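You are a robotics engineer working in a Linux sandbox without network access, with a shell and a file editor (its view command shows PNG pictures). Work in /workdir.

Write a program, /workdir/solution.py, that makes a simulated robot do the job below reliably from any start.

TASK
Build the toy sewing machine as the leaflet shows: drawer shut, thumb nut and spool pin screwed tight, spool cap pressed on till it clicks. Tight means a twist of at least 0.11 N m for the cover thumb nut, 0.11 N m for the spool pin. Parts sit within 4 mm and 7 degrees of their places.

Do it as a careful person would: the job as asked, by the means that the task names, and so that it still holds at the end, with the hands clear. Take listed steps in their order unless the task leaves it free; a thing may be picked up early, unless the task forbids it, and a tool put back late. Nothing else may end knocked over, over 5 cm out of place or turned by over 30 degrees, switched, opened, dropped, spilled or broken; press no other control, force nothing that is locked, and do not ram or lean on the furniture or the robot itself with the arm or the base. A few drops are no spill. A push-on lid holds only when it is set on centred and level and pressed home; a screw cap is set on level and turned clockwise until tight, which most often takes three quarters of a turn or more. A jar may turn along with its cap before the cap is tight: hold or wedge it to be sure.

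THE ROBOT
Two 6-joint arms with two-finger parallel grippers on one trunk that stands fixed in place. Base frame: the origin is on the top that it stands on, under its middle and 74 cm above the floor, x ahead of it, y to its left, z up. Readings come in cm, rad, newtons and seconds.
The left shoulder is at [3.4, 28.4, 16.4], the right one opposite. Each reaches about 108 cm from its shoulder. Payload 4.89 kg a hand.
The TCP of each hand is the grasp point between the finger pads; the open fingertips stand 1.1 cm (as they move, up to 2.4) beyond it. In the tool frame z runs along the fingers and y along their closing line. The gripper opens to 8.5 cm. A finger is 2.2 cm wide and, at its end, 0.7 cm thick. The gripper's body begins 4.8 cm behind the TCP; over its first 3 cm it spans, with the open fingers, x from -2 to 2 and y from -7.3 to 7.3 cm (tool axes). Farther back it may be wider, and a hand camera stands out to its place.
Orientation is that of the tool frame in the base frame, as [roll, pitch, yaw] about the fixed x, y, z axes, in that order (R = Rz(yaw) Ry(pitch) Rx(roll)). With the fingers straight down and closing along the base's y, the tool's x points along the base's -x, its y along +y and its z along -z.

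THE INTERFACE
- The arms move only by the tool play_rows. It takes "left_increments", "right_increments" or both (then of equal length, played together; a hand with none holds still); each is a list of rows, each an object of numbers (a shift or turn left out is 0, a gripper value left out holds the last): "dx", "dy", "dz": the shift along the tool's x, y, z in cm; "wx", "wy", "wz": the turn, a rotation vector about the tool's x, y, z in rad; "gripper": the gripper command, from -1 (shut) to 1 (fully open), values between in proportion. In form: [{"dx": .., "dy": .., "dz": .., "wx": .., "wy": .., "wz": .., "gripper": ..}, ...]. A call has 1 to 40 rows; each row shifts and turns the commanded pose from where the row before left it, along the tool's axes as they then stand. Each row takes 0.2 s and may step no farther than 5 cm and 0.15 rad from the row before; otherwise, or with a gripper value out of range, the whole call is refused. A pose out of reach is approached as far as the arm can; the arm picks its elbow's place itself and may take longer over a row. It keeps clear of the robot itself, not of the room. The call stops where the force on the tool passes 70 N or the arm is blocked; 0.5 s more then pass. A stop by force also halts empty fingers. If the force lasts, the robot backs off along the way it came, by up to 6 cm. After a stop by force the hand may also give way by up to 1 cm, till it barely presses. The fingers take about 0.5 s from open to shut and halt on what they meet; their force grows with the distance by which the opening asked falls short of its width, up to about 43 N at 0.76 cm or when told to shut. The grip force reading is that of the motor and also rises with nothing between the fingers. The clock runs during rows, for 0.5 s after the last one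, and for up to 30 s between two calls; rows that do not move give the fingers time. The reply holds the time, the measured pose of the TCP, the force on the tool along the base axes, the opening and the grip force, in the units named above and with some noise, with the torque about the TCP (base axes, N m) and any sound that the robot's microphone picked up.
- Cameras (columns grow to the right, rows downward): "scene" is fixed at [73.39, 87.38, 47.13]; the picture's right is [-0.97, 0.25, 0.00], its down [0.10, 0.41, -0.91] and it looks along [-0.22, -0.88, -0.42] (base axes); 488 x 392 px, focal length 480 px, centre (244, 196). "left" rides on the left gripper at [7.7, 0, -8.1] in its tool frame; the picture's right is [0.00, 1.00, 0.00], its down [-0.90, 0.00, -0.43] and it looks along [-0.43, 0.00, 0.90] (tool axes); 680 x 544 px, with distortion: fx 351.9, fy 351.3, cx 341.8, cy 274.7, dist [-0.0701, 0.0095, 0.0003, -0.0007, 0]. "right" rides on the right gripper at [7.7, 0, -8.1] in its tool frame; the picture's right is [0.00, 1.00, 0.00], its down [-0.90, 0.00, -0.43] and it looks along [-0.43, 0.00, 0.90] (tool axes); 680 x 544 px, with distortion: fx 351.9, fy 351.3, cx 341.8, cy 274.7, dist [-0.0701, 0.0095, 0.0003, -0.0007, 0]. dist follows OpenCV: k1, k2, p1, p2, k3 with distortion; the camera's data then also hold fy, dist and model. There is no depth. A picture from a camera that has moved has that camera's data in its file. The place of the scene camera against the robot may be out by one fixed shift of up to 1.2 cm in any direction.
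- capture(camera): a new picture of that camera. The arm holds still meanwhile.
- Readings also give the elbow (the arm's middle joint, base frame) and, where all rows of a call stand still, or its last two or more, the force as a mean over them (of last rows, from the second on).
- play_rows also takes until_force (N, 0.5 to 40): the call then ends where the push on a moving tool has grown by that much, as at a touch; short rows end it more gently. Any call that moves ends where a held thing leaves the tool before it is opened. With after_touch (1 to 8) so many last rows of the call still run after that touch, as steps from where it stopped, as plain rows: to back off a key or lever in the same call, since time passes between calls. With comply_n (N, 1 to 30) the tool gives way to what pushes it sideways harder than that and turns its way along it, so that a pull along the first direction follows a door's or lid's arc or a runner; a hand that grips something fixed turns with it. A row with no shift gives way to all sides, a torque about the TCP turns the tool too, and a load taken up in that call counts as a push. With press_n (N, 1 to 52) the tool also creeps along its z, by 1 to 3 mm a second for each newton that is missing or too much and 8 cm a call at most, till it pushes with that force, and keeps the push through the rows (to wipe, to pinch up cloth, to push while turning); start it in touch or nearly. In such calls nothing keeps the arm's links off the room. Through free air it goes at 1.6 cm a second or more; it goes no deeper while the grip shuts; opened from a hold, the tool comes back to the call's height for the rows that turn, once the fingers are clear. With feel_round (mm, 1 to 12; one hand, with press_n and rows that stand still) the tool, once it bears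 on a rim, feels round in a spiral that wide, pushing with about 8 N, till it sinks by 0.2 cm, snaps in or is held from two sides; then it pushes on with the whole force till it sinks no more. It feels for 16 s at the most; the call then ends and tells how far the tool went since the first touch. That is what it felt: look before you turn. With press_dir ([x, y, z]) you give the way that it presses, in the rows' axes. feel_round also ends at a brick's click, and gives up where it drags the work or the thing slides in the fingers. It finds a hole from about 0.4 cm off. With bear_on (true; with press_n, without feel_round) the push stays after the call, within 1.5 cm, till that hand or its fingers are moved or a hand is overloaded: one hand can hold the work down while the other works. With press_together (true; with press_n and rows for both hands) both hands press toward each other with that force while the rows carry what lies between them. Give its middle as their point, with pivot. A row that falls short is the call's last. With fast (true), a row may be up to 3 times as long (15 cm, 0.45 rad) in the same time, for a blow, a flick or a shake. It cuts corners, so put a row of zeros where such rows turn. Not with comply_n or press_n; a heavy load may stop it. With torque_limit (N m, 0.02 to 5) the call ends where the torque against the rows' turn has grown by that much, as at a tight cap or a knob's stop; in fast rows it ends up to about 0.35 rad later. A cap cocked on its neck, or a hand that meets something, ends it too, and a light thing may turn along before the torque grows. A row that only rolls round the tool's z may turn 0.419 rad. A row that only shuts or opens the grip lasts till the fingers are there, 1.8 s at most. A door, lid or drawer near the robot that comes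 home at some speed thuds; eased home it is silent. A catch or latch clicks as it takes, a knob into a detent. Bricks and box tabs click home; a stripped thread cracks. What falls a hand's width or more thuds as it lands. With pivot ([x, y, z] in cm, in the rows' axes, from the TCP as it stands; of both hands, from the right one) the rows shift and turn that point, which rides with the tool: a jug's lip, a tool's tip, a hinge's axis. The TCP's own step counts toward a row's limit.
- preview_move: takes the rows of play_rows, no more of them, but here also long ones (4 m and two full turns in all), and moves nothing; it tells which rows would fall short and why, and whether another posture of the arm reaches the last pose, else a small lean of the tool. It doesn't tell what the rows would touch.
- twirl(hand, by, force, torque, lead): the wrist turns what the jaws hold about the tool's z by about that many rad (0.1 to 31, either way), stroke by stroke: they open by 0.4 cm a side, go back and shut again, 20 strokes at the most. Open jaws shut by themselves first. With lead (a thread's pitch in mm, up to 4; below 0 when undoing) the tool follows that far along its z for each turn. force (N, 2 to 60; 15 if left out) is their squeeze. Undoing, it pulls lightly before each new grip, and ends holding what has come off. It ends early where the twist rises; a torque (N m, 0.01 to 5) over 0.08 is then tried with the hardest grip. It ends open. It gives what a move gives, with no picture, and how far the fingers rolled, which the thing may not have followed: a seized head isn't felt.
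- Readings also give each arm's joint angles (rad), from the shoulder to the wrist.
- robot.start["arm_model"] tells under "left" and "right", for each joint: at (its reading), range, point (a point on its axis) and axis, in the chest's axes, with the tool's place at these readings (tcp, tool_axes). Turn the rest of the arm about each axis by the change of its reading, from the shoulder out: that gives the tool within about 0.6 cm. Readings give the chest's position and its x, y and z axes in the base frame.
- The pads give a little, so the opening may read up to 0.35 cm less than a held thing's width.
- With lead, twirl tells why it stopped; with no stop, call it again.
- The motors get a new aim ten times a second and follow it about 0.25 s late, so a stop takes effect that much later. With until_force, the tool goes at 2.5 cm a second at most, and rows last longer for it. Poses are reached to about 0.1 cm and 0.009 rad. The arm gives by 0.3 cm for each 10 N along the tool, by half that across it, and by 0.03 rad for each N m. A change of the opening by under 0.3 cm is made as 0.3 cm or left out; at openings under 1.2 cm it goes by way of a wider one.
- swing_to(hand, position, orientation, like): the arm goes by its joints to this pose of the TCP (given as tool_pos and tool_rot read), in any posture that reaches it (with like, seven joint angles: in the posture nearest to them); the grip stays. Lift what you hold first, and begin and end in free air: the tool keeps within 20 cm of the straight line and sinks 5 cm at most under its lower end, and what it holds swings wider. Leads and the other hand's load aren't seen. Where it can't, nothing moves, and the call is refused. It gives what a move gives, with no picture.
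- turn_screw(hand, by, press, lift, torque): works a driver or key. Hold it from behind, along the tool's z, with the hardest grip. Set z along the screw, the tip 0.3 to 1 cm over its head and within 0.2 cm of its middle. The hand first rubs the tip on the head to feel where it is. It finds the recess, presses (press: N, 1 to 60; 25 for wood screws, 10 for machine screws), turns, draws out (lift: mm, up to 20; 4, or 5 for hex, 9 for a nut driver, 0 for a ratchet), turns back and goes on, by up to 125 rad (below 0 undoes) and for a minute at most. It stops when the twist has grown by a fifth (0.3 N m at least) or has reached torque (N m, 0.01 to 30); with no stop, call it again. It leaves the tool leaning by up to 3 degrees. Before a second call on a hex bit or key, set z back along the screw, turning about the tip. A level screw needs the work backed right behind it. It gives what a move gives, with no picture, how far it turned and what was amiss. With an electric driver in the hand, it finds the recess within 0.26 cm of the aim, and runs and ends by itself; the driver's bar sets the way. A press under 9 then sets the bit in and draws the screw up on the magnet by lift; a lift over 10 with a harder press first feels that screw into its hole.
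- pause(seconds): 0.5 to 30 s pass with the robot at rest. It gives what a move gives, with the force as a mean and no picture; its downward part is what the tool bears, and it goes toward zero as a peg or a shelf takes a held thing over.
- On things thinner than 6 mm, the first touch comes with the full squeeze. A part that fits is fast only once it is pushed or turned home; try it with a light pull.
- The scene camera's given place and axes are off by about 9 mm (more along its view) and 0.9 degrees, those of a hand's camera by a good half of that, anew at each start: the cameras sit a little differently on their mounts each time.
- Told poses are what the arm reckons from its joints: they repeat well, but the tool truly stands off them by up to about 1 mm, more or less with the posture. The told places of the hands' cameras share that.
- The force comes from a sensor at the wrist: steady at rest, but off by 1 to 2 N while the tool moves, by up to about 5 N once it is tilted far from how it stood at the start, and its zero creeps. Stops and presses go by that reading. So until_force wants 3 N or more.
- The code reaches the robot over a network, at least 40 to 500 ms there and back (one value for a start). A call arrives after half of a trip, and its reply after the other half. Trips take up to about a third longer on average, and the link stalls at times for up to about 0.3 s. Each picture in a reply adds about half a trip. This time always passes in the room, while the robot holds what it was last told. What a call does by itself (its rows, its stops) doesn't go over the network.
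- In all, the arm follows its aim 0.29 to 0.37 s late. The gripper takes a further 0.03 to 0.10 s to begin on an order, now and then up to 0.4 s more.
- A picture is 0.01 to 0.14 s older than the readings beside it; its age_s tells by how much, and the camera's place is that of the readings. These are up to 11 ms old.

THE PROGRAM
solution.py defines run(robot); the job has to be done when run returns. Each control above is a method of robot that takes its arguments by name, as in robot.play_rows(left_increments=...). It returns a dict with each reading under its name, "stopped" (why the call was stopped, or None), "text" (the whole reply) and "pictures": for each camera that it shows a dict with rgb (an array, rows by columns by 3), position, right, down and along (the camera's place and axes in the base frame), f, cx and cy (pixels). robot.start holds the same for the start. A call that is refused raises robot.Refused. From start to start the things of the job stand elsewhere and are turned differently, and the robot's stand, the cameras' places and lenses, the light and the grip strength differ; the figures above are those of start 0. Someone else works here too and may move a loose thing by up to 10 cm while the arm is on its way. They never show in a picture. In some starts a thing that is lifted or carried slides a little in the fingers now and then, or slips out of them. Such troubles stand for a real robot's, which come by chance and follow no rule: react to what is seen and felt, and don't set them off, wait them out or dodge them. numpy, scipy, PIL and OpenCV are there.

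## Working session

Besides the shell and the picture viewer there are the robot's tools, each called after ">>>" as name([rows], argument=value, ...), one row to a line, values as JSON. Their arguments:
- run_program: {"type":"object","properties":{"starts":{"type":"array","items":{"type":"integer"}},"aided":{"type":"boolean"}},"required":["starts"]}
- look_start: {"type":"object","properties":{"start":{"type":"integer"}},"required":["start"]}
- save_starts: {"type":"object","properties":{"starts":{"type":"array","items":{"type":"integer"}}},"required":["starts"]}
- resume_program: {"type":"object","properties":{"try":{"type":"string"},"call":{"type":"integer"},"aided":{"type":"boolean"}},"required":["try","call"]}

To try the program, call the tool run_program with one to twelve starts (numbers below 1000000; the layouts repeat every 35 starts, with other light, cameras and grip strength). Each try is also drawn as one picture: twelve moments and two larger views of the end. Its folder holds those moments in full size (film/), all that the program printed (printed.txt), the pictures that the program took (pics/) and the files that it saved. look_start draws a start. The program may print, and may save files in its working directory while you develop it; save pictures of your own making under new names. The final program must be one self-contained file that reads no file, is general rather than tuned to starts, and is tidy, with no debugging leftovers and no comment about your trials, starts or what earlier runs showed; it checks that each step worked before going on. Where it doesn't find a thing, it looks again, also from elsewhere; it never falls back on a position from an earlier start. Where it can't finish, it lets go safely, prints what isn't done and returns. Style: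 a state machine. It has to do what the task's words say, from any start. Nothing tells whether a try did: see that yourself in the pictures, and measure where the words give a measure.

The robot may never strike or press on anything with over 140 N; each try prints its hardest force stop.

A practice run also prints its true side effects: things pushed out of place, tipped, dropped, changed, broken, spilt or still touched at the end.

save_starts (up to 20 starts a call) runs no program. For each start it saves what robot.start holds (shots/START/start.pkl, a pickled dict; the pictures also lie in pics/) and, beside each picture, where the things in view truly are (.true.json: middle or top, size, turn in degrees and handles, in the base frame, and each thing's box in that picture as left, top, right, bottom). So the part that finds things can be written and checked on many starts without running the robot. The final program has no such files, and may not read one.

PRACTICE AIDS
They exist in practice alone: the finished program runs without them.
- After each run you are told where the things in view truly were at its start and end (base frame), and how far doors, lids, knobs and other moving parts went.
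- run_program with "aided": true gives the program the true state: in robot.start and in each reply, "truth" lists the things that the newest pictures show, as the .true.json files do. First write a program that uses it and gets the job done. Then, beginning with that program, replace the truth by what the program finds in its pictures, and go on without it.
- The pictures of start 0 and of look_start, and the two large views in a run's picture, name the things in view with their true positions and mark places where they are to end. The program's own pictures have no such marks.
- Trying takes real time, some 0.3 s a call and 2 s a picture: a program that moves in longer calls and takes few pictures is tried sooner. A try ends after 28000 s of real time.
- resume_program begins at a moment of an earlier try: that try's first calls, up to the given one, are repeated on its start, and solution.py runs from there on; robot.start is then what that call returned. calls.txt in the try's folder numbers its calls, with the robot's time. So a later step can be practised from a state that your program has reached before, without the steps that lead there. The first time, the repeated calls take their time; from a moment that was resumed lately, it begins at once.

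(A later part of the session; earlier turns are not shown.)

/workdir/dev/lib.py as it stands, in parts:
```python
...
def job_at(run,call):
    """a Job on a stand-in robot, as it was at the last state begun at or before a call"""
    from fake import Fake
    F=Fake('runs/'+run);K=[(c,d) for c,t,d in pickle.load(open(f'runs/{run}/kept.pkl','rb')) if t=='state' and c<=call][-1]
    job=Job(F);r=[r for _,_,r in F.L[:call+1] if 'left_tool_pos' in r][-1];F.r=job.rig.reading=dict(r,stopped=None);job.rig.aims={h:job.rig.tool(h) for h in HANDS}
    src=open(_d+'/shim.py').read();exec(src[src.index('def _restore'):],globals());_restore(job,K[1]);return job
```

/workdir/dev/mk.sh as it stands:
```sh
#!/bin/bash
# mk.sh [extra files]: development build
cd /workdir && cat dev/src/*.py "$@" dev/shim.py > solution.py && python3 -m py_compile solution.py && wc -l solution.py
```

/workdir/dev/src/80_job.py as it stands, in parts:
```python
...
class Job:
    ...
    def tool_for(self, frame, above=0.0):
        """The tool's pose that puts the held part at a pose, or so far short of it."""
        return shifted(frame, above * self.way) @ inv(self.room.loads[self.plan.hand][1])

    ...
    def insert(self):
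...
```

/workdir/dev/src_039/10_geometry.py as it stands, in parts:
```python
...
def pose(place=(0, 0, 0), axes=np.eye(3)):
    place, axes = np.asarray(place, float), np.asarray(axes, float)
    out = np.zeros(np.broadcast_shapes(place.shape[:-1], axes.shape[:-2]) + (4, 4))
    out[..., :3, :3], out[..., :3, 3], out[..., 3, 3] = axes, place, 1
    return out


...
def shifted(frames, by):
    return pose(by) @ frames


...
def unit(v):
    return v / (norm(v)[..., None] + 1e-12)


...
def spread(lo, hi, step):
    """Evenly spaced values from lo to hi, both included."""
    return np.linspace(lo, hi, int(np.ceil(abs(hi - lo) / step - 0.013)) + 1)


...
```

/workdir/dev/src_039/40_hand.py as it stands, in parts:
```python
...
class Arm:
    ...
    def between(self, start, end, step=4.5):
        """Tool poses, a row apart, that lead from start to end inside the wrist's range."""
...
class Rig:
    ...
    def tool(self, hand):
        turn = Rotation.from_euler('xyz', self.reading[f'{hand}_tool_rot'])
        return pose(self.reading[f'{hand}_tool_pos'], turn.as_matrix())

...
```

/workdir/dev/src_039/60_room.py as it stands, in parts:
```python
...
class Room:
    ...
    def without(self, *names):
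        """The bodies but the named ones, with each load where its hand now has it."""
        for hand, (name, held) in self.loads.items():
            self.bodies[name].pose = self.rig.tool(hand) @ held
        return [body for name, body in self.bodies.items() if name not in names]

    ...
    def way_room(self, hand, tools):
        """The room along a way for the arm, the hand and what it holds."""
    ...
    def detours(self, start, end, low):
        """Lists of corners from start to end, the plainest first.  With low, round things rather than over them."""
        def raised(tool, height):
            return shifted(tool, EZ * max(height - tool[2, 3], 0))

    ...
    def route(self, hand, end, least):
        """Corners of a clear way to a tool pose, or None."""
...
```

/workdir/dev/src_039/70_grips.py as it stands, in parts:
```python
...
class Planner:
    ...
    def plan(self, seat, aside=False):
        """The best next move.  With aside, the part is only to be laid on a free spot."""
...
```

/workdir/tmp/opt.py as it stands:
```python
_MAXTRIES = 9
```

```bash
cd /workdir && cat dev/src/60_room.py
```

```text
# ------------------------------------------------------------- ways and views

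class Trouble(Exception):
    """A step did not go as planned."""


class Lost(Trouble):
    """The part is not where it was thought to be."""


def other(hand):
    return HANDS[1 - HANDS.index(hand)]


def stance(hand, x, y, z, yaw=0.0, lean=0.0):
    """A tool pose given for the left hand; the right hand takes its mirror image."""
    side = 1 if hand == 'left' else -1
    return pose([x, side * y, z], rot(-lean * EY) @ rot(side * yaw * EZ) @ DOWN)


class Room:
    """What stands where, and how the hands get about without touching it."""

    AMPLE = 2.0
    BERTHS = np.linspace((33, 55, 46, 0.6), (36, 27, 46, 0), 8)

    def __init__(self, rig):
        self.rig, self.bodies = rig, {}
        self.loads = {}         # hand: (name, its pose in the tool)
        self.holder = None      # the hand that holds the base down
        self.tucked = True      # whether idle arms keep close in, where no place of the leaflet meets them

    def without(self, *names):
        """The bodies but the named ones, with each load where its hand now has it."""
        for hand, (name, held) in self.loads.items():
            self.bodies[name].pose = self.rig.tool(hand) @ held
        return [body for name, body in self.bodies.items() if name not in names]

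    def clearance(self, points, margins, bodies, table=0.0):
        """For each set of points, the room that it leaves to the table and the bodies."""
        room = np.minimum((points[..., 2] - margins).min(1) - table, self.AMPLE)
        limit = self.AMPLE + np.max(margins)
        lo, hi = points.min(1) - limit, points.max(1) + limit
        for body in bodies:
            corners = put(body.pose, grid(*zip(body.shape.lo, body.shape.hi)))
            near = ((lo < corners.max(0)) & (hi > corners.min(0))).all(1) & (room > -1)
            if near.any():
                room[near] = np.minimum(room[near], (body.distance(points[near], limit) - margins).min(1))
        return room

    def hand_room(self, tools, gap, bodies, table=0.0, rough=False):
        probes = hand_probes(hand_shape(gap), rough)
        return np.concatenate([self.clearance(put(some, probes[:, :3]), probes[:, 3], bodies, table)
                               for some in np.array_split(tools, 1 + len(tools) * len(probes) // 100000)])

    def balls(self, hand, tools):
        """For tool poses: joint angles, centres and radii of the arm's balls, and the room that it leaves itself."""
        joints, centres, slack = self.rig.arms[hand].posture(tools)
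        extra = hand_balls(self.rig.gap(hand))
        centres, radii = np.hstack([centres, put(tools, extra[:, :3])]), np.r_[Arm.RADII, extra[:, 3]]
        trunk = np.maximum(np.abs(centres[..., 1]) - 7, centres[..., 0] - 5.5) - radii
        radii = radii + Arm.SHUNNED * (np.arange(len(radii)) < 14)
        folded = norm(centres[:, 1:9, None] - centres[:, None, 27:]) - radii[1:9, None] - radii[27:]
        return joints, centres, radii, np.min([15 * slack, folded.min((1, 2)), trunk.min(1)], 0)

    def arm_room(self, hand, tools, bodies, beside=None):
        """The room that the arm leaves to the bodies and to the other arm, and its joint angles.

        Seen from above the forearms may not cross, or neither could get out again.
        """
        joints, centres, radii, room = self.balls(hand, tools)
        room = np.minimum(room, self.clearance(centres[:, :len(Arm.RADII)], Arm.RADII, bodies))
        beside = self.rig.tool(other(hand)) if beside is None else beside
        _, far_centres, far_radii, _ = self.balls(other(hand), beside[None])
        for centre, radius in zip(far_centres[0], far_radii):
            room = np.minimum(room, (norm(centres - centre) - radii).min(1) - radius - 1.5)
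        crossing = norm(centres[:, 14:24, None, :2] - far_centres[0, 14:24, :2]).min((1, 2)) - 4
        return np.minimum(room, crossing), joints

    def way_room(self, hand, tools):
        """The room along a way for the arm, the hand and what it holds."""
        name, held = self.loads.get(hand, (None, None))
        bodies = self.without(name)
        arm, joints = self.arm_room(hand, tools, bodies)
        arm[1:][np.abs(np.diff(joints, axis=0)).max(1) > 0.6] = -9
        rooms = [arm, self.hand_room(tools, self.rig.gap(hand), bodies)]
        if name:
            rooms.append(self.clearance(put(tools @ held, thinned(SHAPES[name].skin, 0.5)), 0.1, bodies))
        return np.array(rooms)

    def detours(self, start, end, low):
        """Lists of corners from start to end, the plainest first.  With low, round things rather than over them."""
        def raised(tool, height):
            return shifted(tool, EZ * max(height - tool[2, 3], 0))

        yield [end]
        for above, aside, share in itertools.product((1.5, 5) * low, (0, 6, -6, 11), (0.75, 0.5, 0.25)):
            height = min(start[2, 3], end[2, 3]) + above
            via = shifted(end, (1 - share) * (start - end)[:3, 3] + aside * EX)
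            via[2, 3] = height
            yield [raised(start, height), via, raised(via, end[2, 3] + above), raised(end, end[2, 3] + above), end]
        top = max(start[2, 3], end[2, 3])
        for height in top + np.array([0, 3, 6, 10, 15, 21, 28]):
            yield [raised(start, height), raised(end, height), end]
        dice = np.random.default_rng(0)
        for scatter in np.linspace(0.2, 0.9, 24):
            first, last = (shifted(tool, dice.uniform(3, 24) * unit(dice.normal(0.5 * EZ - tool[:3, 2], scatter)))
                           for tool in (start, end))
            place = (start[:3, 3] + end[:3, 3]) / 2 * EY + dice.uniform([42, -15, 22], [62, 15, 42])
            yield [first, last, end]
            yield [first, pose(place, start[:3, :3]), pose(place, end[:3, :3]), last, end]

    def route(self, hand, end, least):
        """Corners of a clear way to a tool pose, or None."""
        arm, start = self.rig.arms[hand], self.rig.tool(hand)
        ends = np.array([start, end])
        at_ends = np.hstack([self.way_room(hand, tool[None]) for tool in ends])
        if at_ends[0, 1] < min(0, at_ends[0, 0]):
            return None
        best = least, None
        for corners in self.detours(start, end, hand in self.loads):
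            tools = np.vstack([arm.between(a, b, 1.5) for a, b in itertools.pairwise([start, *corners])])
            away = norm(tools[:, None, :3, 3] - ends[:, :3, 3])
            wanted = np.minimum((at_ends[:, None] - 0.15 + 0.3 * np.maximum(away - 5, 0)).min(-1), 1.3)
            room = self.way_room(hand, tools)
            worst = room[room < wanted].min(initial=self.AMPLE)
            if worst > best[0]:
                best = worst, corners
            if worst == self.AMPLE:
                break
        return best[1]

    def go(self, hand, end, still=2, ask=True):
        """Take a hand to a pose by a clear way.  If need be, ask the other hand to make way."""
        ask = ask and self.idle(other(hand))
        corners = self.route(hand, end, 1.0 if ask else 0.1)
        if corners is None and ask:
            with contextlib.suppress(Trouble):
                self.make_way(other(hand))
            corners = self.route(hand, end, 0.1)
        if corners is None:
            raise Trouble(f'no clear way for the {hand} hand')
        rows = []
        for a, b in itertools.pairwise([self.rig.aims[hand], *corners]):
            if norm(twist_between(a, b)) > 1e-4:
                rows += [*self.rig.arms[hand].between(a, b, 2.5 if hand in self.loads else 4.5), b]
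        stopped = self.rig.follow(hand, rows, still=still)
        if stopped or norm(twist_between(self.rig.tool(hand), end) * np.repeat([1, 15], 3)) > 1.2:
            raise Trouble(f'the {hand} hand fell short: {stopped}')

    def clear_line(self, hand, end):
        """Send the other hand away if it is idle and stands in the straight way to a pose."""
        line = self.rig.arms[hand].between(self.rig.tool(hand), end, 1.5)
        if self.idle(other(hand)) and self.arm_room(hand, line, [])[0].min() < 0.6:
            with contextlib.suppress(Trouble):
                self.park(other(hand))

    def slide(self, hand, end, step, still=2, **options):
        """Move a hand straight to a pose, by so much in each row.  Gives why it stopped, or None."""
        self.clear_line(hand, end)
        start = self.rig.aims[hand]
        twist = twist_between(start, end)
        count = 1 + int(max(norm(twist[:3]) / step, norm(twist[3:]) / min(0.06, step / 5)))
        tools = nudged(start, np.linspace(0, 1, count + 1)[1:, None] * twist)
        return self.rig.follow(hand, tools, still, **options)

    def way_out(self, part):
        """The shifts that free a part: out of its holder if it is plugged in there, then upward."""
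        body, holders = self.bodies[part.name], self.bodies['holders']
        skin, shifts = body.skin[::2], []
        legs = [(EZ, 2.5, 0.9, self.without(part.name))]
        if part.plugged and (holders.distance(skin, 1) < -0.25).mean() > 0.03:
            legs.insert(0, (body.pose[:3, 2], 1, 0.4, [holders]))
        for way, least, wanted, bodies in legs:
            lengths = spread(least, 15, 0.25)
            room = self.clearance(skin + sum(shifts) + lengths[:, None, None] * way, 0, bodies)
            shifts.append(way * lengths[np.argmax(room > min(wanted, room.max() - 0.01))])
        return shifts

    def idle(self, hand):
        return hand not in self.loads and hand != self.holder

    def berth(self, hand):
        """Where an idle hand waits: as far out as the leaflet leaves its upper arm room."""
        tools = np.array([stance(hand, *place) for place in self.BERTHS])
        if self.tucked:
            return tools[-1]
        room = self.clearance(self.rig.arms[hand].posture(tools[:-1])[1], Arm.RADII, [self.bodies['leaflet']])
        return tools[np.argmax(np.r_[room > 0.8, True])]

    def yielded(self, hand):
        """Where a hand is once it has made way, if it may."""
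        return self.rig.tool(hand) if hand in self.loads else self.berth(hand)

    def park(self, hand):
        if norm(twist_between(self.rig.tool(hand), self.berth(hand))) > 1:
            self.go(hand, self.berth(hand), still=0, ask=False)

    def make_way(self, hand):
        """Park a hand, after the other one if that bars its way."""
        try:
            self.park(hand)
        except Trouble:
            self.park(other(hand))
            self.park(hand)

    def shape_hand(self, hand, gap):
        """Set an empty hand's opening, higher up if the fingers have no room for that."""
        if abs(gap - self.rig.gap(hand)) > 0.1:
            tools = shifted(self.rig.tool(hand), spread(0, 18, 2)[:, None] * EZ)
            rooms = [self.hand_room(tools, each, self.without()) for each in spread(self.rig.gap(hand), gap, 1.5)]
            first = np.argmax(np.min(rooms, 0) > 0.6)
            if first:
                self.go(hand, tools[first], still=0)
            self.rig.grip(hand, gap)

    def leaflet_place(self):
        """The nearest y for the leaflet's middle that leaves both upper arms room to reach the mat's ends."""
        leaflet, shifts = self.bodies['leaflet'], spread(-20, 20, 0.25)
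        balls = np.vstack([self.rig.arms[hand].posture(stance(hand, x, y, 10)[None])[1]
                           for hand in HANDS for x, y in ((62, 36), (56, 46), (42, 48))])
        room = (leaflet.distance(balls - shifts[:, None, None, None] * EY, 9) - Arm.RADII).min((1, 2))
        return leaflet.centre[1] + shifts[np.argmax(np.minimum(room, self.AMPLE) - 0.01 * np.abs(shifts))]

    def leaflet_shift(self, goal):
        """The shift along the mat that brings the leaflet's middle as near to a y as its way is clear."""
        leaflet = self.bodies['leaflet']
        side = np.sign(goal - leaflet.centre[1])
        shifts = spread(0, goal - leaflet.centre[1], 0.5)[:, None] * self.bodies['mat'].pose[:3, 1]
        heights = spread(0, LEAFLET.hi[2], 2)
        foot = put(leaflet.pose, grid([0], [side * LEAFLET.hi[1]], heights)) * [1, 1, 0] + EZ
        room = self.clearance(foot + shifts[:, None], np.minimum(heights / 2, 5), self.without('leaflet', 'mat'), -9)
        return shifts[np.argmin(np.r_[room[1:] > 0.6, False])]

    def viewpoints(self, hand, points, eyes, away, rise):
        """Tool poses that show points well and from another side than eyes did, with their worth.

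        Away and rise are the spans of the camera's distance and of its angle above the level.
        """
        dice, count, target = np.random.default_rng(len(eyes)), 3000, points.mean(0)
        up, around = dice.uniform(*rise, count), dice.uniform(0, 2 * np.pi, count)
        side = np.c_[np.cos(up) * np.cos(around), np.cos(up) * np.sin(around), np.sin(up)]
        far = dice.uniform(*away, count)
        lean = np.cross(side, EZ) * dice.uniform(-1.1, 0.2, (count, 1)) + dice.normal(0, 0.15, (count, 3)) * [1, 1, 0]
        axes = rot(lean) @ rot(dice.uniform(-np.pi, np.pi, (count, 1)) * EZ) @ DOWN
        tools = pose(target + side * far[:, None], axes) @ pose(-CAMERA_PLACE)
        local = put(inv(tools @ pose(CAMERA_PLACE, rot(-EY * CAMERA_LEAN))), points)
        high, wide = local[..., 0] / np.abs(local[..., 2]), np.abs(local[..., 1] / local[..., 2])
        framed = (local[..., 2] > 0) & (high < 0.68) & (wide < 0.85) & (high > np.where(wide < 0.3, -0.5, -0.1))
        worth = 2 * framed.mean(1) - 0.5 * dot(lean, lean) - 0.5 * np.log(far / away[0])
        balls = hand_balls(self.rig.gap(hand))
        worth -= 0.15 * np.maximum(5 - (put(tools, balls[:, :3])[..., 2] - balls[:, 3]).min(1), 0)
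        if len(eyes):
            worth -= np.max(side @ unit(np.array(eyes) - target).T, 1).clip(0, 1) ** 2
        bodies = self.without()
        pick = np.argsort(-worth)[:1500]
        room, joints = self.arm_room(hand, tools[pick], bodies, self.yielded(other(hand)))
        turn = np.abs(joints - self.rig.arms[hand].posture(self.rig.tool(hand)[None])[0])
        worth[pick] -= 9 * (room < 1.2) + 0.04 * turn.sum(1) + 0.006 * norm(self.rig.tool(hand)[:3, 3] - target)
        pick = pick[np.argsort(-worth[pick])[:400]]
        worth[pick] -= 9 * (self.hand_room(tools[pick], self.rig.gap(hand), bodies, rough=True) < 1.8)
        pick = pick[np.argsort(-worth[pick])[:100]]
        for gap in (self.rig.gap(hand), 2):
            worth[pick] -= 9 * (self.hand_room(tools[pick], gap, bodies) < 1.5)
        sights = np.repeat(target + side[pick] * far[pick, None], len(points), 0), np.tile(points, (len(pick), 1))
        seen = framed[pick].ravel()
        for body in bodies + [self.rig.body(other(hand))] * (other(hand) in self.loads):
            outside = np.tile(body.distance(points, 1) > 0.1, len(pick))
            seen &= ~(outside & body.shape.hides(*(put(inv(body.pose), p) for p in sights[::-1]), 0.1))
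        worth[pick] += 2 * (seen.reshape(len(pick), -1) * 1.0 - framed[pick]).mean(1)
        return [(worth[i], hand, tools[i]) for i in pick[np.argsort(-worth[pick])[:4]] if worth[i] > -3]

    def look(self, points, views=(), hands=HANDS, away=(14, 22), rise=(0.55, 1.2)):
        """Picture points from another side than the views did.  Gives a list of that view, or of none."""
        eyes = [view.pose[:3, 3] for view in views]
        for spans in ((away, rise), ((away[1], 1.6 * away[1]), (rise[0], 1.5))):
            choices = [choice for hand in hands for choice in self.viewpoints(hand, points, eyes, *spans)]
            for _, hand, tool in sorted(choices, key=lambda choice: -choice[0]):
                with contextlib.suppress(Trouble):
                    self.go(hand, tool)
                    return [self.rig.look(hand)]
                dbg('look: no way', hand)
        return []
```

```bash
cd /workdir && cat dev/src/70_grips.py | sed -n 95,258p
```

```text
            onward = np.zeros(len(rests))
            if not aside:
                there = self.rough_costs(some, rests)
                onward = np.minimum((there + ahead[..., None]).min((0, 1)), 12) + 0.7 * (1 + len(self.failed))
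                ahead = np.minimum(ahead, holding + (there + onward).min(2))
            move = self.search(choice, rests, onward=onward)
            if move and not (best and best.cost < move.cost):
                best = move
            if best and best.cost < (3 if aside else 7.5):
                break
        return best

    def pinned(self):
        """Whether the part would push a loose thing on its way out."""
        corners = np.cumsum([np.zeros(3), *self.way_out], 0)
        shifts = np.linspace(corners[:-1], corners[1:], 12).reshape(-1, 1, 3)
        room = self.room.clearance(self.body.skin + shifts, 0, self.loose, -9)
        return not self.room.loads and room.min() < min(room[0] - 0.2, 0.25)

    def seats(self, grip):
        """Whether a grip will do for the last move."""
        return grip.axial or self.part.finish != 'screw'

    def rests(self, seat):
        """Sets of poses on free spots of the mat: the right way up, a quarter turn from it, and as the part lies."""
        shape, mat = self.part.shape, self.room.bodies['mat']
        around = [body for body in self.others if body is not mat] + self.kept_free
        spots = put(mat.pose, grid(spread(-11, 11, 1), spread(-34, 34, 1), [1.5]))
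        free = np.min([body.distance(spots, 9) for body in around], 0)
        worth, places = free - 0.06 * norm(spots - self.body.centre) - 0.15 * np.abs(spots[:, 0] - 52), []
        for _ in range(4):
            places.append(spots[np.argmax(worth)])
            worth[norm(spots - places[-1]) < 7] = -np.inf
        squat = shape.size[2] < 1.2 * shape.size[0] and self.part.round and seat[2, 2] > 0.9
        for axes in (rot([0 * EX] + [0.35 * EX, -0.35 * EX] * bool(squat)) @ self.part.seat[:3, :3],
                     rot(np.array([EX, -EX, EY, -EY]) * np.pi / 2) @ self.part.seat[:3, :3],
                     settled(shape, self.part.variants(self.body.pose)[0], [mat])[:3, :3]):
            axes = (SPINS[::2, None, :3, :3] @ axes).reshape(-1, 3, 3)
            poses = pose(np.array(places)[:, None], axes).reshape(-1, 4, 4) @ pose(-shape.centre)
            poses[:, 2, 3] += MAT.hi[2] - put(poses, shape.skin)[..., 2].min(1)
            points = put(poses, shape.skin[::4])
            on_tip = self.part.plugged & (poses[:, 2, 2] > 0.5)
            yield poses[(self.room.clearance(points, 0, around) > 0.8) & (ground(mat, points) > 0).all(1) & ~on_tip]

    def arm_costs(self, tools, slack=0.0):
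        """For each hand, the cost of its arm's posture at tool poses."""
        costs = []
        for hand in HANDS:
            room, joints = self.room.arm_room(hand, tools, self.others, self.room.yielded(other(hand)))
            strain = (np.abs(joints - [0, 0.2, 1.7, 1.57, 1.57, 0]) / [1.9, 1.5, 1.5, 1.9, 1.5, 4.4]) ** 4
            costs.append(np.where(room > 0.3 - slack, strain.sum(1) + 0.3 * (Room.AMPLE - room) ** 2, np.inf))
        return np.array(costs)

    def hand_costs(self, tools, width, rough=False):
        """The cost of the hand's leaning and of its coming near other things as it opens or shuts."""
        firm = np.minimum(*[self.room.hand_room(tools, width + by, self.firm, 0, rough) for by in (0, LET_GO)])
        lean = np.arccos(np.clip(-tools[:, 2, 2], -1, 1))
        costs = np.where(firm > 0.11, 0.012 / np.maximum(firm, 0.1) ** 2, np.inf)
        some = np.isfinite(costs)
        if some.any():
            loose = self.room.hand_room(tools[some], width + LET_GO, self.loose, -9, rough)
            costs[some] += np.where(loose > 0.05, 0.25 / np.maximum(loose, 0.05) - 0.125, np.inf)
        return costs + lean ** 2 + 0.3 * lean ** 4 + 2 * tools[:, 2, 1] ** 2

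    def rough_costs(self, choice, frames):
        """For each hand, grip and pose of the part, about the least that holding it there may cost."""
        tools = frames @ np.array([grip.tool for grip in choice])[:, None]
        costs = np.full((2, *tools.shape[:2]), np.inf)
        some = tools[..., 2, 2] < 0.03
        if some.any():
            _, first, alike = np.unique(np.round(tools[some][:, :3, :2].reshape(-1, 6) * 30), True, True, axis=0)
            costs[:, some] = self.arm_costs(tools[some][first], 0.3)[:, alike.ravel()]
        widths = np.array([grip.width for grip in choice])[:, None]
        for width in np.unique(widths):
            some = np.isfinite(costs).any(0) & (widths == width)
            if some.any():
                costs[:, some] += self.hand_costs(tools[some], width, rough=True)
        return costs

    def true_costs(self, grip, frames, rough, path, onward=0.0):
        """For each hand, the least cost of holding the part at one of these poses, and that pose."""
        which = np.unique([i for row in rough for i in np.argsort(row)[:48] if np.isfinite(row[i])])
        frames, onward = frames[which], np.broadcast_to(onward, len(frames))[which]
        tools = frames @ grip.tool
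        costs = self.hand_costs(tools, grip.width) + 0.3 * (norm(unit(path)[:2]) - tools[:, :2, 0] @ unit(path)[:2])
        costs += onward + 5 * (1 - np.abs(frames[:, 2, :3]).max(1))
        for plan in self.failed:
            costs += 0.6 * (np.trace(inv(plan.start @ plan.grip.tool) @ tools, axis1=1, axis2=2) > 3.7)
        along = np.vstack([tools, backed(tools, STANDOFF / 2), backed(tools, STANDOFF), shifted(tools, path)])
        clear = self.room.hand_room(along[len(tools):], grip.width + LET_GO, self.others).reshape(3, -1).min(0)
        costs = np.where(clear > 0.1, costs, np.inf) + self.arm_costs(along).reshape(2, 4, -1).max(1)
        return costs.min(1), frames[costs.argmin(1)]

    def search(self, choice, ends, short=0.0, onward=0.0):
        """The best move to one of the ends: so far short of the seat, or rests with the cost of going on from each."""
        starts, final = self.part.variants(self.body.pose), np.isscalar(onward)
        path = self.way * (self.part.depth - short + HOVER) if final else EZ * HOVER
        if not (choice and len(ends)):
            return None
        held = np.where([hand in self.room.loads for hand in HANDS], 0, np.inf)
        taking = held[:, None, None] if self.room.loads else self.rough_costs(choice, starts)
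        possible = np.isfinite(taking).any((0, 2))
        if not possible.any():
            return None
        choice, taking = list(itertools.compress(choice, possible)), taking[:, possible]
        leaving = self.rough_costs(choice, ends) + onward
        holding = np.array([grip.cost * (1 + 0.4 * final) for grip in choice])
        bounds, best = holding + (taking.min(2) + leaving.min(2)).min(0), None
        for count, i in enumerate(np.argsort(bounds)[:700]):
            if not bounds[i] + 0.02 * count < (best.cost if best else np.inf):
                break
            take, start = ((held, [self.body.pose] * 2) if self.room.loads
                           else self.true_costs(choice[i], starts, taking[:, i], self.way_out[0]))
            if np.isinf(take).all():
                continue
            leave, end = self.true_costs(choice[i], ends, leaving[:, i], path, onward)
            for hand, cost, *poses in zip(HANDS, holding[i] + take + leave, start, end):
                if cost < (best.cost if best else np.inf):
                    best = Plan(hand, choice[i], 0, *poses, path, final, max(short, self.part.short), cost)
        if best:
            best.opening = self.widest(best)
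        return best

    def widest(self, plan):
        """The widest opening of some that leaves the hand room on its way in."""
        tools = backed(plan.start @ plan.grip.tool, np.linspace(0, STANDOFF, 4)[:, None])
        gaps = np.minimum(plan.grip.width + np.array([2.0, 1.4, LET_GO]), OPEN)
        rooms = np.array([[self.room.hand_room(tools, gap, bodies, table).min()
                           for bodies, table in ((self.firm, 0), (self.loose, -9))] for gap in gaps])
        return gaps[np.argmax((rooms >= np.minimum(rooms[-1] - 0.02, 0.5)).all(1))]


def touches(room, hands, points, push, stroke, names, besides=(), costs=0.0):
    """Poses from which shut fingertips can push on one of the points, the best first, as (hand, pose).

    All along the stroke the hand has to clear all but the named bodies, and the other hand at each of besides.
    """
    bodies = room.without(*names)
    leans = grid(*[[0, -0.2, 0.2, -0.45, 0.45]] * 2, [0])
    axes = (room.bodies['base'].pose[:3, :3] @ rot(leans)[:, None] @ SPINS[::6, :3, :3] @ DOWN).reshape(-1, 3, 3)
    tips = put(pose(axes=axes), grid([-1.1, 1.1], [-0.75, 0.75], finger_tip(0) - np.array([0, 1.0])))
    middle = tips.mean(1)
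    front = middle + push * ((tips - middle[:, None]) @ push).max(1)[:, None]
    tools = pose(points[:, None] - front, axes).reshape(-1, 4, 4)
    along = np.vstack([shifted(tools, by * push) for by in (-HOVER, stroke)])
    free = room.hand_room(along, 0, bodies).reshape(2, -1).min(0)
    probes = hand_probes(hand_shape(0), False)
    probes = probes[probes[:, 2] < finger_tip(0) - 3.6]
    free = np.minimum(free, room.clearance(put(tools, probes[:, :3]), probes[:, 3], [room.bodies[n] for n in names]))
    worth = 2 * np.minimum(free, 0.9) - np.arccos(np.minimum(-tools[:, 2, 2], 1)) - 9 * (free < 0.12)
    worth -= np.repeat(costs * np.ones(len(points)), len(axes))
    found = []
    for hand in hands:
        rooms, joints = room.arm_room(hand, along[:len(tools)], room.without(), room.yielded(other(hand)))
        for beside in besides or [room.yielded(other(hand))]:
            rooms = np.minimum(rooms, room.arm_room(hand, along, bodies, beside)[0].reshape(2, -1).min(0))
        total = worth + 0.5 * rooms - 9 * (rooms < 0.3) - 0.1 * np.abs(joints[:, 5])
        for _ in range(8):
            best = np.argmax(total)
            found += [(total[best], hand, along[best])] * bool(total[best] > -3)
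            total -= 0.3 * (norm(tools[:, :3, 3] - tools[best, :3, 3]) < 3) + 9 * (np.arange(len(tools)) == best)
    return [choice[1:] for choice in sorted(found, key=lambda choice: -choice[0])]
```

```bash
cd /workdir && cat > tmp/t72.py <<'E'
import sys;sys.path.insert(0,'dev')
from lib import *
job=job_at('040_start37',107)
print(job.plan, job.room.loads.keys())
h=job.plan.hand
job.room.without()
end=job.tool_for(shifted(job.plan.end,job.plan.path))
print(end, job.room.way_room(h,end[None]).T)
for d in spread(0,14,1): print(d,job.room.way_room(h,shifted(end,-d*unit(end[:3,2]*[1,1,0]))[None]).T)
E
python3 tmp/t72.py
```

```text
Plan(hand='left', grip=Grip(tool=array([[-0.   , -1.   , -0.   , -0.   ],
       [ 0.709,  0.   ,  0.706, -1.718],
       [-0.706,  0.   ,  0.709, -0.604],
       [ 0.   ,  0.   ,  0.   ,  1.   ]]), width=4.8, cost=0, axial=np.False_), opening=np.float64(6.8), start=array([[-0.865,  0.004, -0.502, 58.263],
       [ 0.502,  0.004, -0.865, 22.265],
       [-0.001, -1.   , -0.006,  9.908],
       [ 0.   ,  0.   ,  0.   ,  1.   ]]), end=array([[-0.985, -0.171,  0.   , 45.808],
       [-0.171,  0.985,  0.   , -1.85 ],
       [-0.   ,  0.   , -1.   ,  5.328],
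       [ 0.   ,  0.   ,  0.   ,  1.   ]]), path=array([-0., -0.,  2.]), final=True, short=0, cost=np.float64(0.9997372874909933)) dict_keys(['left'])
[[-0.121  0.985 -0.12  46.101]
 [ 0.698  0.171  0.695 -3.544]
 [ 0.706  0.    -0.709  7.932]
 [ 0.     0.     0.     1.   ]] [[2.    0.067 1.15 ]]
0.0 [[2.    0.067 1.15 ]]
1.0 [[2.    0.065 1.15 ]]
2.0 [[2.    0.66  1.157]]
3.0 [[2.    1.204 1.173]]
4.0 [[2.    1.553 1.157]]
5.0 [[1.623 2.    1.157]]
6.0 [[1.215 2.    1.15 ]]
7.0 [[0.799 2.    1.174]]
8.0 [[0.381 2.    1.501]]
9.0 [[-0.106  2.     2.   ]]
10.0 [[-0.951  2.     2.   ]]
11.0 [[-1.902  2.     2.   ]]
12.0 [[-2.944  1.741  2.   ]]
13.0 [[-3.772  1.336  2.   ]]
14.0 [[-4.795  1.329  2.   ]]
```

```bash
cd /workdir && python3 - <<'E'
from dev.ed import *
sub(60,'''            yield [first, pose(place, start[:3, :3]), pose(place, end[:3, :3]), last, end]
''','''            yield [first, pose(place, start[:3, :3]), pose(place, end[:3, :3]), last, end]
        for back, height in itertools.product((4, 7) * low, top + np.array([10, 18, 28])):
            last = shifted(end, -back * end[:3, 2] * [1, 1, 0])
            yield [raised(start, height), raised(last, height), last, end]
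''')
E
cat >> tmp/t72.py <<'E'
t=time.time();r=job.room.route(h,end,0.1);print(time.time()-t,r and [c[:3,3] for c in r])
start=job.rig.tool(h);arm=job.rig.arms[h]
for corners in list(job.room.detours(start,end,True))[-6:]:
    tools = np.vstack([arm.between(a, b, 1.5) for a, b in itertools.pairwise([start, *corners])])
    R=job.room.way_room(h,tools);print(R.min(1),tools[R.argmin(1),:3,3].round(0).tolist())
E
python3 tmp/t72.py | tail -8
```

```text
14.0 [[-4.795  1.329  2.   ]]
1.7155392169952393 None
[ 2.     0.067 -2.093] [[59.0, 23.0, 13.0], [46.0, -4.0, 8.0], [47.0, -6.0, 13.0]]
[ 2.     0.067 -2.093] [[59.0, 23.0, 13.0], [46.0, -4.0, 8.0], [47.0, -6.0, 14.0]]
[-5.25   0.067 -2.093] [[47.0, -5.0, 40.0], [46.0, -4.0, 8.0], [47.0, -6.0, 14.0]]
[ 1.648  0.063 -1.684] [[47.0, -8.0, 8.0], [46.0, -5.0, 8.0], [47.0, -8.0, 15.0]]
[ 0.127  0.063 -1.68 ] [[47.0, -8.0, 30.0], [46.0, -5.0, 8.0], [47.0, -8.0, 14.0]]
[-5.25   0.063 -1.68 ] [[48.0, -6.0, 40.0], [46.0, -5.0, 8.0], [47.0, -8.0, 14.0]]
```

```bash
cd /workdir && python3 - <<'E'
from dev.ed import *
sub(60,"itertools.product((4, 7) * low, top + np.array([10, 18, 28]))","itertools.product((6, 11) * low, top + np.array([8, 13, 18]))")
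E
python3 tmp/t72.py | tail -7
```

```text
1.6348390579223633 [array([58.56, 22.78, 19.63]), array([ 47.424, -11.192,  19.63 ]), array([ 47.424, -11.192,   7.932]), array([46.101, -3.544,  7.932])]
[ 1.929  0.067 -2.089] [[47.0, -8.0, 8.0], [46.0, -4.0, 8.0], [47.0, -8.0, 14.0]]
[ 1.929  0.067 -2.088] [[47.0, -8.0, 8.0], [46.0, -4.0, 8.0], [47.0, -8.0, 13.0]]
[ 1.246  0.067 -2.089] [[47.0, -8.0, 30.0], [46.0, -4.0, 8.0], [47.0, -8.0, 14.0]]
[0.48  0.067 1.071] [[47.0, -11.0, 8.0], [46.0, -5.0, 8.0], [47.0, -11.0, 15.0]]
[-0.542  0.067  1.066] [[47.0, -11.0, 25.0], [46.0, -5.0, 8.0], [47.0, -11.0, 16.0]]
[-5.25   0.067  1.067] [[47.0, -11.0, 30.0], [46.0, -5.0, 8.0], [47.0, -11.0, 17.0]]
```

```bash
cd /workdir && dev/mk.sh tmp/opt.py tmp/res.py
```

```text
2731 solution.py
```

>>> resume_program(try="034_start37", call=521, aided=true)

```text
start 37: the program ran to its end; ended at 1904 s after 107 calls; force stops 0; side effects: toy plate is still touched; picture: runs/041_start37/film.png
truly, at the start (base frame, cm): toy drawer middle [62.0, -32.2, 2.0], turned 10.0 degrees; toy bobbin middle [35.6, 15.7, 1.6], turned -27.0 degrees; toy needle plate middle [59.5, -15.0, 2.2], turned 90.0 degrees; toy thimble middle [61.0, 19.1, 2.1], turned -113.0 degrees; toy pincushion middle [54.3, 21.0, 2.5], turned -64.0 degrees; toy pillar middle [35.3, 22.6, 4.9], turned 67.0 degrees; tension knob middle [57.4, 36.5, 4.0], turned 90.0 degrees; toy arm middle [38.5, -20.6, 4.6], turned 90.0 degrees; handwheel shaft middle [52.0, -19.9, 4.1], turned 90.0 degrees; top cover middle [45.5, -23.0, 1.7], turned 90.0 degrees; needle bar middle [39.0, 32.4, 6.0], turned 90.0 degrees; presser bar middle [39.0, 37.6, 6.7], turned 90.0 degrees; toy spool middle [31.3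, 32.4, 1.5], turned -89.0 degrees; cover thumb nut middle [43.2, 30.7, 1.7], turned 148.0 degrees; spool pin middle [44.9, 38.8, 2.2], turned 104.0 degrees; spool cap middle [59.4, 12.3, 1.7], turned -159.0 degrees
truly, at the end (base frame, cm): toy drawer middle [49.0, 6.3, 2.6], turned 104.0 degrees; toy needle plate middle [51.9, 26.0, 4.0], turned 18.0 degrees; toy pillar middle [43.8, 11.8, 8.3], turned 104.0 degrees; toy arm middle [45.4, 4.9, 12.9], turned 104.0 degrees; handwheel shaft middle [45.2, 9.1, 13.2], turned 104.0 degrees; top cover middle [44.8, 7.4, 14.7], turned 103.0 degrees; needle bar middle [39.0, 32.4, 6.0], turned 90.0 degrees; presser bar middle [39.0, 37.6, 6.7], turned 90.0 degrees; toy spool middle [31.3, 32.4, 1.5], turned -89.0 degrees; cover thumb nut middle [44.5, 4.2, 16.1], turned 96.0 degrees; spool pin middle [43.0, 10.5, 19.1], turned -88.0 degrees; spool cap middle [59.4, 12.3, 1.7], turned -159.0 degrees; toy machine project board middle [49.0, 5.0, 2.6], turned 90.0 degrees; toy machine bed middle [45.4, 5.0, 8.8], turned 104.0 degrees; toy machine leaflet middle [19.8, 1.0, 13.3], turned 92.0 degrees; yellow t-shirt middle [33.9, -47.3, 3.2], its own corners (two of the hem, then the upper outer ends) [[33.5, -39.4, 0.1], [34.3, -46.6, 0.1], [24.1, -52.2, 0.1], [41.6, -41.8, 0.1]], the middle of its top edge [31.7, -55.7, 0.5], 20% lying open
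plate: it is not in its seat
plate: it is not where it was
plate: it has slid in the fingers, or its seat has moved
plate: no clear way for the left hand
plate: no clear way for the left hand
plate: no clear way for the left hand
plate: no clear way for the left hand
plate: no clear way for the left hand
plate: no clear way for the left hand
dev stop
calls 108 cpu 64
```

```bash
cd /workdir && cat runs/041*/notes.txt | cut -c1-220 | sed -n 44,80p; sed -i "s/job_at('040_start37',107)/job_at(sys.argv[1],int(sys.argv[2]))/" tmp/t72.py; C=$(grep -B1 -m1 'no clear way' runs/041*/notes.txt | head -1 | sed 's/\[\([0-9]*\).*/\1/'); python3 tmp/t72.py 041_start37 $((C+1))
```

```text
[58 34s] located 0.663 0.039 0.002 [52.077 26.077  1.078] tilt 0.336
[58 34s] neighbour spool 1 0.414
[58 34s] neighbour cap 1 0.557
[58 34s] == plate choose_grip
[58 35s] plan left True 3.680 1.711 4.800 6.800 [-0.823 -0.274  0.497 -0.473 -0.152 -0.868] [-0.148  0.853  0.5   -0.085  0.493 -0.866]
[58 35s] == plate pick
[62 35s] before pick [0.804] [94.] 6.800
[62 35s] neighbour cap 1 0.555
[65 35s] gripped 4.790 [-0.22 -0.26  0.2 ] 44.500
[65 35s] == plate lift
[66 35s] == plate carry
[66 39s] TROUBLE no clear way for the left hand
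[66 39s] == plate recover
[66 39s] == plate withdraw
[67 39s] == plate put_back
[71 39s] == plate locate
[78 40s] located 0.583 0.045 0.012 [52.055 26.073  1.055] tilt 0.084
[78 40s] neighbour cap 1 0.533
[78 40s] == plate choose_grip
[78 41s] plan left True 4.161 1.711 4.800 6.800 [ 0.825  0.263 -0.501 -0.477 -0.151 -0.866] [ 0.148 -0.853 -0.5   -0.085  0.493 -0.866]
[78 41s] == plate pick
[82 41s] before pick [0.72] [110.] 6.840
[85 41s] gripped 4.790 [ 0.04 -0.28  0.02] 44.400
[85 41s] == plate lift
[86 41s] == plate carry
[86 45s] TROUBLE no clear way for the left hand
[86 45s] == plate recover
[86 45s] == plate withdraw
[87 45s] == plate choose_grip
[87 45s] plan left True 0.952 0 4.800 6.800 [ 0.827  0.26  -0.499 -0.475 -0.151 -0.867] [ 0.149 -0.854 -0.498 -0.085  0.491 -0.867]
[87 45s] == plate carry
[87 50s] TROUBLE no clear way for the left hand
[87 50s] == plate recover
[87 50s] == plate withdraw
[88 50s] == plate choose_grip
[88 50s] plan left True 0.952 0 4.800 6.800 [ 0.827  0.26  -0.499 -0.475 -0.151 -0.867] [ 0.149 -0.854 -0.498 -0.085  0.491 -0.867]
[88 50s] == plate carry
Plan(hand='left', grip=Grip(tool=array([[ 0.   , -1.   ,  0.   ,  0.   ],
       [ 0.866,  0.   ,  0.5  , -2.736],
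       [-0.5  ,  0.   ,  0.866, -1.724],
       [ 0.   ,  0.   ,  0.   ,  1.   ]]), width=4.8, cost=np.float64(1.7108243583036757), axial=np.False_), opening=np.float64(6.8), start=array([[ 0.313, -0.95 ,  0.002, 52.075],
       [-0.95 , -0.313,  0.006, 26.072],
       [-0.005, -0.004, -1.   ,  1.978],
       [ 0.   ,  0.   ,  0.   ,  1.   ]]), end=array([[-0.985, -0.171,  0.   , 45.8  ],
       [-0.171,  0.985,  0.   , -1.852],
       [-0.   ,  0.   , -1.   ,  5.327],
       [ 0.   ,  0.   ,  0.   ,  1.   ]]), path=array([-0., -0.,  2.]), final=True, short=0, cost=np.float64(3.6796792650500705)) dict_keys(['left'])
[[-0.148  0.985 -0.086 46.268]
 [ 0.851  0.171  0.496 -4.546]
 [ 0.503  0.    -0.864  9.089]
 [ 0.     0.     0.     1.   ]] [[2.    0.157 1.15 ]]
0.0 [[2.    0.157 1.15 ]]
1.0 [[2.    0.409 1.15 ]]
2.0 [[2.    0.951 1.157]]
3.0 [[2.    1.603 1.173]]
4.0 [[2.    2.    1.157]]
5.0 [[2.    2.    1.157]]
6.0 [[2.   2.   1.15]]
7.0 [[2.    2.    1.173]]
8.0 [[2.    2.    1.501]]
9.0 [[2. 2. 2.]]
10.0 [[2. 2. 2.]]
11.0 [[1.881 2.    2.   ]]
12.0 [[1.437 2.    2.   ]]
13.0 [[0.982 2.    2.   ]]
14.0 [[0.522 2.    2.   ]]
1.861116886138916 None
[ 2.    -0.543 -2.169] [[55.0, 27.0, 10.0], [49.0, 1.0, 17.0], [47.0, -8.0, 14.0]]
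[ 1.557  0.157 -2.17 ] [[47.0, -6.0, 22.0], [46.0, -5.0, 9.0], [47.0, -8.0, 15.0]]
[ 1.438  0.157 -2.17 ] [[47.0, -6.0, 27.0], [46.0, -5.0, 9.0], [47.0, -8.0, 15.0]]
[ 2.    -0.494 -1.237] [[55.0, 27.0, 10.0], [49.0, -0.0, 17.0], [49.0, -3.0, 17.0]]
[ 2.     0.157 -1.107] [[55.0, 27.0, 10.0], [46.0, -5.0, 9.0], [47.0, -10.0, 16.0]]
[ 2.     0.157 -1.097] [[55.0, 27.0, 10.0], [46.0, -5.0, 9.0], [47.0, -10.0, 16.0]]
```

```bash
cd /workdir && grep -A3 'def unit' dev/src/10*; python3 - <<'E'
from dev.ed import *
sub(60,"itertools.product((6, 11) * low, top + np.array([8, 13, 18]))","itertools.product((5, 8) * low, top + np.array([8, 13, 18]))")
sub(60,"-back * end[:3, 2] * [1, 1, 0])","-back * unit(end[:3, 2] * [1, 1, 0]))")
E
python3 tmp/t72.py 041_start37 67 | tail -7;  dev/mk.sh tmp/opt.py tmp/res.py
```

```text
def unit(v):
    return v / (norm(v)[..., None] + 1e-12)


1.7658963203430176 [array([54.66 , 26.89 , 22.089]), array([ 47.635, -12.428,  22.089]), array([ 47.635, -12.428,   9.089]), array([46.268, -4.546,  9.089])]
[ 2.    -0.514 -1.626] [[55.0, 27.0, 10.0], [49.0, 1.0, 17.0], [47.0, -9.0, 16.0]]
[ 2.     0.157 -1.615] [[55.0, 27.0, 10.0], [46.0, -5.0, 9.0], [47.0, -9.0, 15.0]]
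[ 1.869  0.157 -1.626] [[48.0, -5.0, 27.0], [46.0, -5.0, 9.0], [47.0, -9.0, 16.0]]
[ 2.    -0.453 -1.44 ] [[55.0, 27.0, 10.0], [50.0, -1.0, 17.0], [49.0, -4.0, 17.0]]
[2.    0.157 1.15 ] [[55.0, 27.0, 10.0], [46.0, -5.0, 9.0], [46.0, -5.0, 9.0]]
[2.    0.157 1.15 ] [[55.0, 27.0, 10.0], [46.0, -5.0, 9.0], [46.0, -5.0, 9.0]]
2731 solution.py
```

>>> resume_program(try="034_start37", call=521, aided=true)

```text
start 37: the program ran to its end; ended at 2449 s after 293 calls; force stops 0; side effects: none; picture: runs/042_start37/film.png
truly, at the start (base frame, cm): toy drawer middle [62.0, -32.2, 2.0], turned 10.0 degrees; toy bobbin middle [35.6, 15.7, 1.6], turned -27.0 degrees; toy needle plate middle [59.5, -15.0, 2.2], turned 90.0 degrees; toy thimble middle [61.0, 19.1, 2.1], turned -113.0 degrees; toy pincushion middle [54.3, 21.0, 2.5], turned -64.0 degrees; toy pillar middle [35.3, 22.6, 4.9], turned 67.0 degrees; tension knob middle [57.4, 36.5, 4.0], turned 90.0 degrees; toy arm middle [38.5, -20.6, 4.6], turned 90.0 degrees; handwheel shaft middle [52.0, -19.9, 4.1], turned 90.0 degrees; top cover middle [45.5, -23.0, 1.7], turned 90.0 degrees; needle bar middle [39.0, 32.4, 6.0], turned 90.0 degrees; presser bar middle [39.0, 37.6, 6.7], turned 90.0 degrees; toy spool middle [31.3, 32.4, 1.5], turned -89.0 degrees; cover thumb nut middle [43.2, 30.7, 1.7], turned 148.0 degrees; spool pin middle [44.9, 38.8, 2.2], turned 104.0 degrees; spool cap middle [59.4, 12.3, 1.7], turned -159.0 degrees
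truly, at the end (base frame, cm): toy drawer middle [48.2, 6.2, 2.6], turned 100.0 degrees; toy bobbin middle [45.8, -1.9, 3.6], turned 14.0 degrees; toy needle plate middle [42.7, -2.4, 5.2], turned -71.0 degrees; toy thimble middle [48.7, 6.2, 5.5], turned -129.0 degrees; toy pincushion middle [40.5, 4.9, 5.9], turned -78.0 degrees; toy pillar middle [43.4, 12.0, 8.3], turned 100.0 degrees; tension knob middle [45.6, 12.3, 8.2], turned 100.0 degrees; toy arm middle [44.6, 5.0, 12.9], turned 100.0 degrees; handwheel shaft middle [44.7, 9.3, 13.2], turned 100.0 degrees; top cover middle [44.1, 7.6, 14.7], turned 99.0 degrees; needle bar middle [39.0, 32.4, 6.0], turned 90.0 degrees; presser bar middle [39.0, 37.6, 6.7], turned 90.0 degrees; toy spool middle [31.3, 32.4, 1.5], turned -89.0 degrees; cover thumb nut middle [43.7, 4.4, 16.1], turned 92.0 degrees; spool pin middle [42.6, 10.8, 19.1], turned -92.0 degrees; spool cap middle [59.4, 12.3, 1.7], turned -159.0 degrees
plate: it is not in its seat
plate: it is not where it was
plate: it is not where it was
plate: it is not where it was
plate: it is not where it was
plate: it is not where it was
plate: it is not where it was
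plate: it is not where it was
plate: it is not where it was
dev stop
calls 294 cpu 141
```

```bash
cd /workdir && cat runs/042*/notes.txt | cut -c1-200 | grep -v '==' | sed -n 1,40p
```

```text
[4 1s] machine 0.568 [-0.089  0.111  0.003]
[4 2s] swing -0.006 308.626 289.269
[4 2s] check [0.439 0.421 0.439] 0.045 0.012 0.002
[8 3s] machine 0.497 [-0.008 -0.03  -0.001]
[8 3s] swing -0.006 43.113 41.727
[8 3s] check [0.129 0.212 0.183] 0.134 0.537 0.040
[8 3s] TROUBLE it is not in its seat
[14 5s] located 0.086 0.293 0.051 [46.153 -1.961  4.339] tilt 1.261
[14 5s] TROUBLE it is not where it was
[22 8s] find_near plate [array([58.344,  4.253,  2.999])]
[28 9s] located 0.052 0.777 0.172 [58.978  4.199  3.421] tilt 52.953
[28 9s] TROUBLE it is not where it was
[36 24s] find_near plate []
[40 24s] leaflet 0.601 2 [-0.009 -0.038 -0.001] [21.946  1.097 13.287]
[74 38s] find_all: not seen set() moved {'plate': array([17.02 , 21.307,  3.07 ])}
[84 42s] located 0.031 0.811 0.143 [16.938 21.464  3.702] tilt 101.690
[84 42s] TROUBLE it is not where it was
[90 44s] leaflet 0.494 2 [ 0.129 -0.052 -0.001] [21.937  1.063 13.29 ]
[122 61s] find_all: not seen set() moved {'plate': array([13.688, 37.45 ,  4.465])}
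[129 62s] located 0.012 1.078 0.181 [13.916 38.059  5.673] tilt 110.535
[129 62s] TROUBLE it is not where it was
[139 73s] find_near plate []
[143 73s] leaflet 0.481 2 [-0.014 -0.033  0.   ] [22.066  1.02  13.293]
[175 89s] find_all: not seen set() moved {}
[181 90s] located 0.015 0.800 0.059 [14.231 37.095  4.9  ] tilt 78.392
[181 90s] TROUBLE it is not where it was
[191 95s] find_near plate [array([16.649, 22.398,  2.938])]
[198 97s] located 0.100 0.207 0.069 [16.821 21.813  3.015] tilt 106.244
[198 97s] TROUBLE it is not where it was
[207 107s] find_near plate []
[211 108s] leaflet 0.491 2 [ 0.009  0.03  -0.001] [22.052  0.986 13.295]
[243 120s] find_all: not seen set() moved {'plate': array([16.321, 21.018,  2.505])}
[250 124s] located 0.047 1.062 0.054 [16.736 22.232  2.963] tilt 77.021
[250 124s] TROUBLE it is not where it was
[254 124s] leaflet 0.506 2 [-0.001  0.016 -0.   ] [22.06   1.02  13.297]
[286 140s] find_all: not seen set() moved {'plate': array([20.512, 21.341,  4.812])}
[293 141s] located 0.051 0.259 0.158 [20.409 21.773  4.601] tilt 95.869
[293 141s] TROUBLE it is not where it was
```

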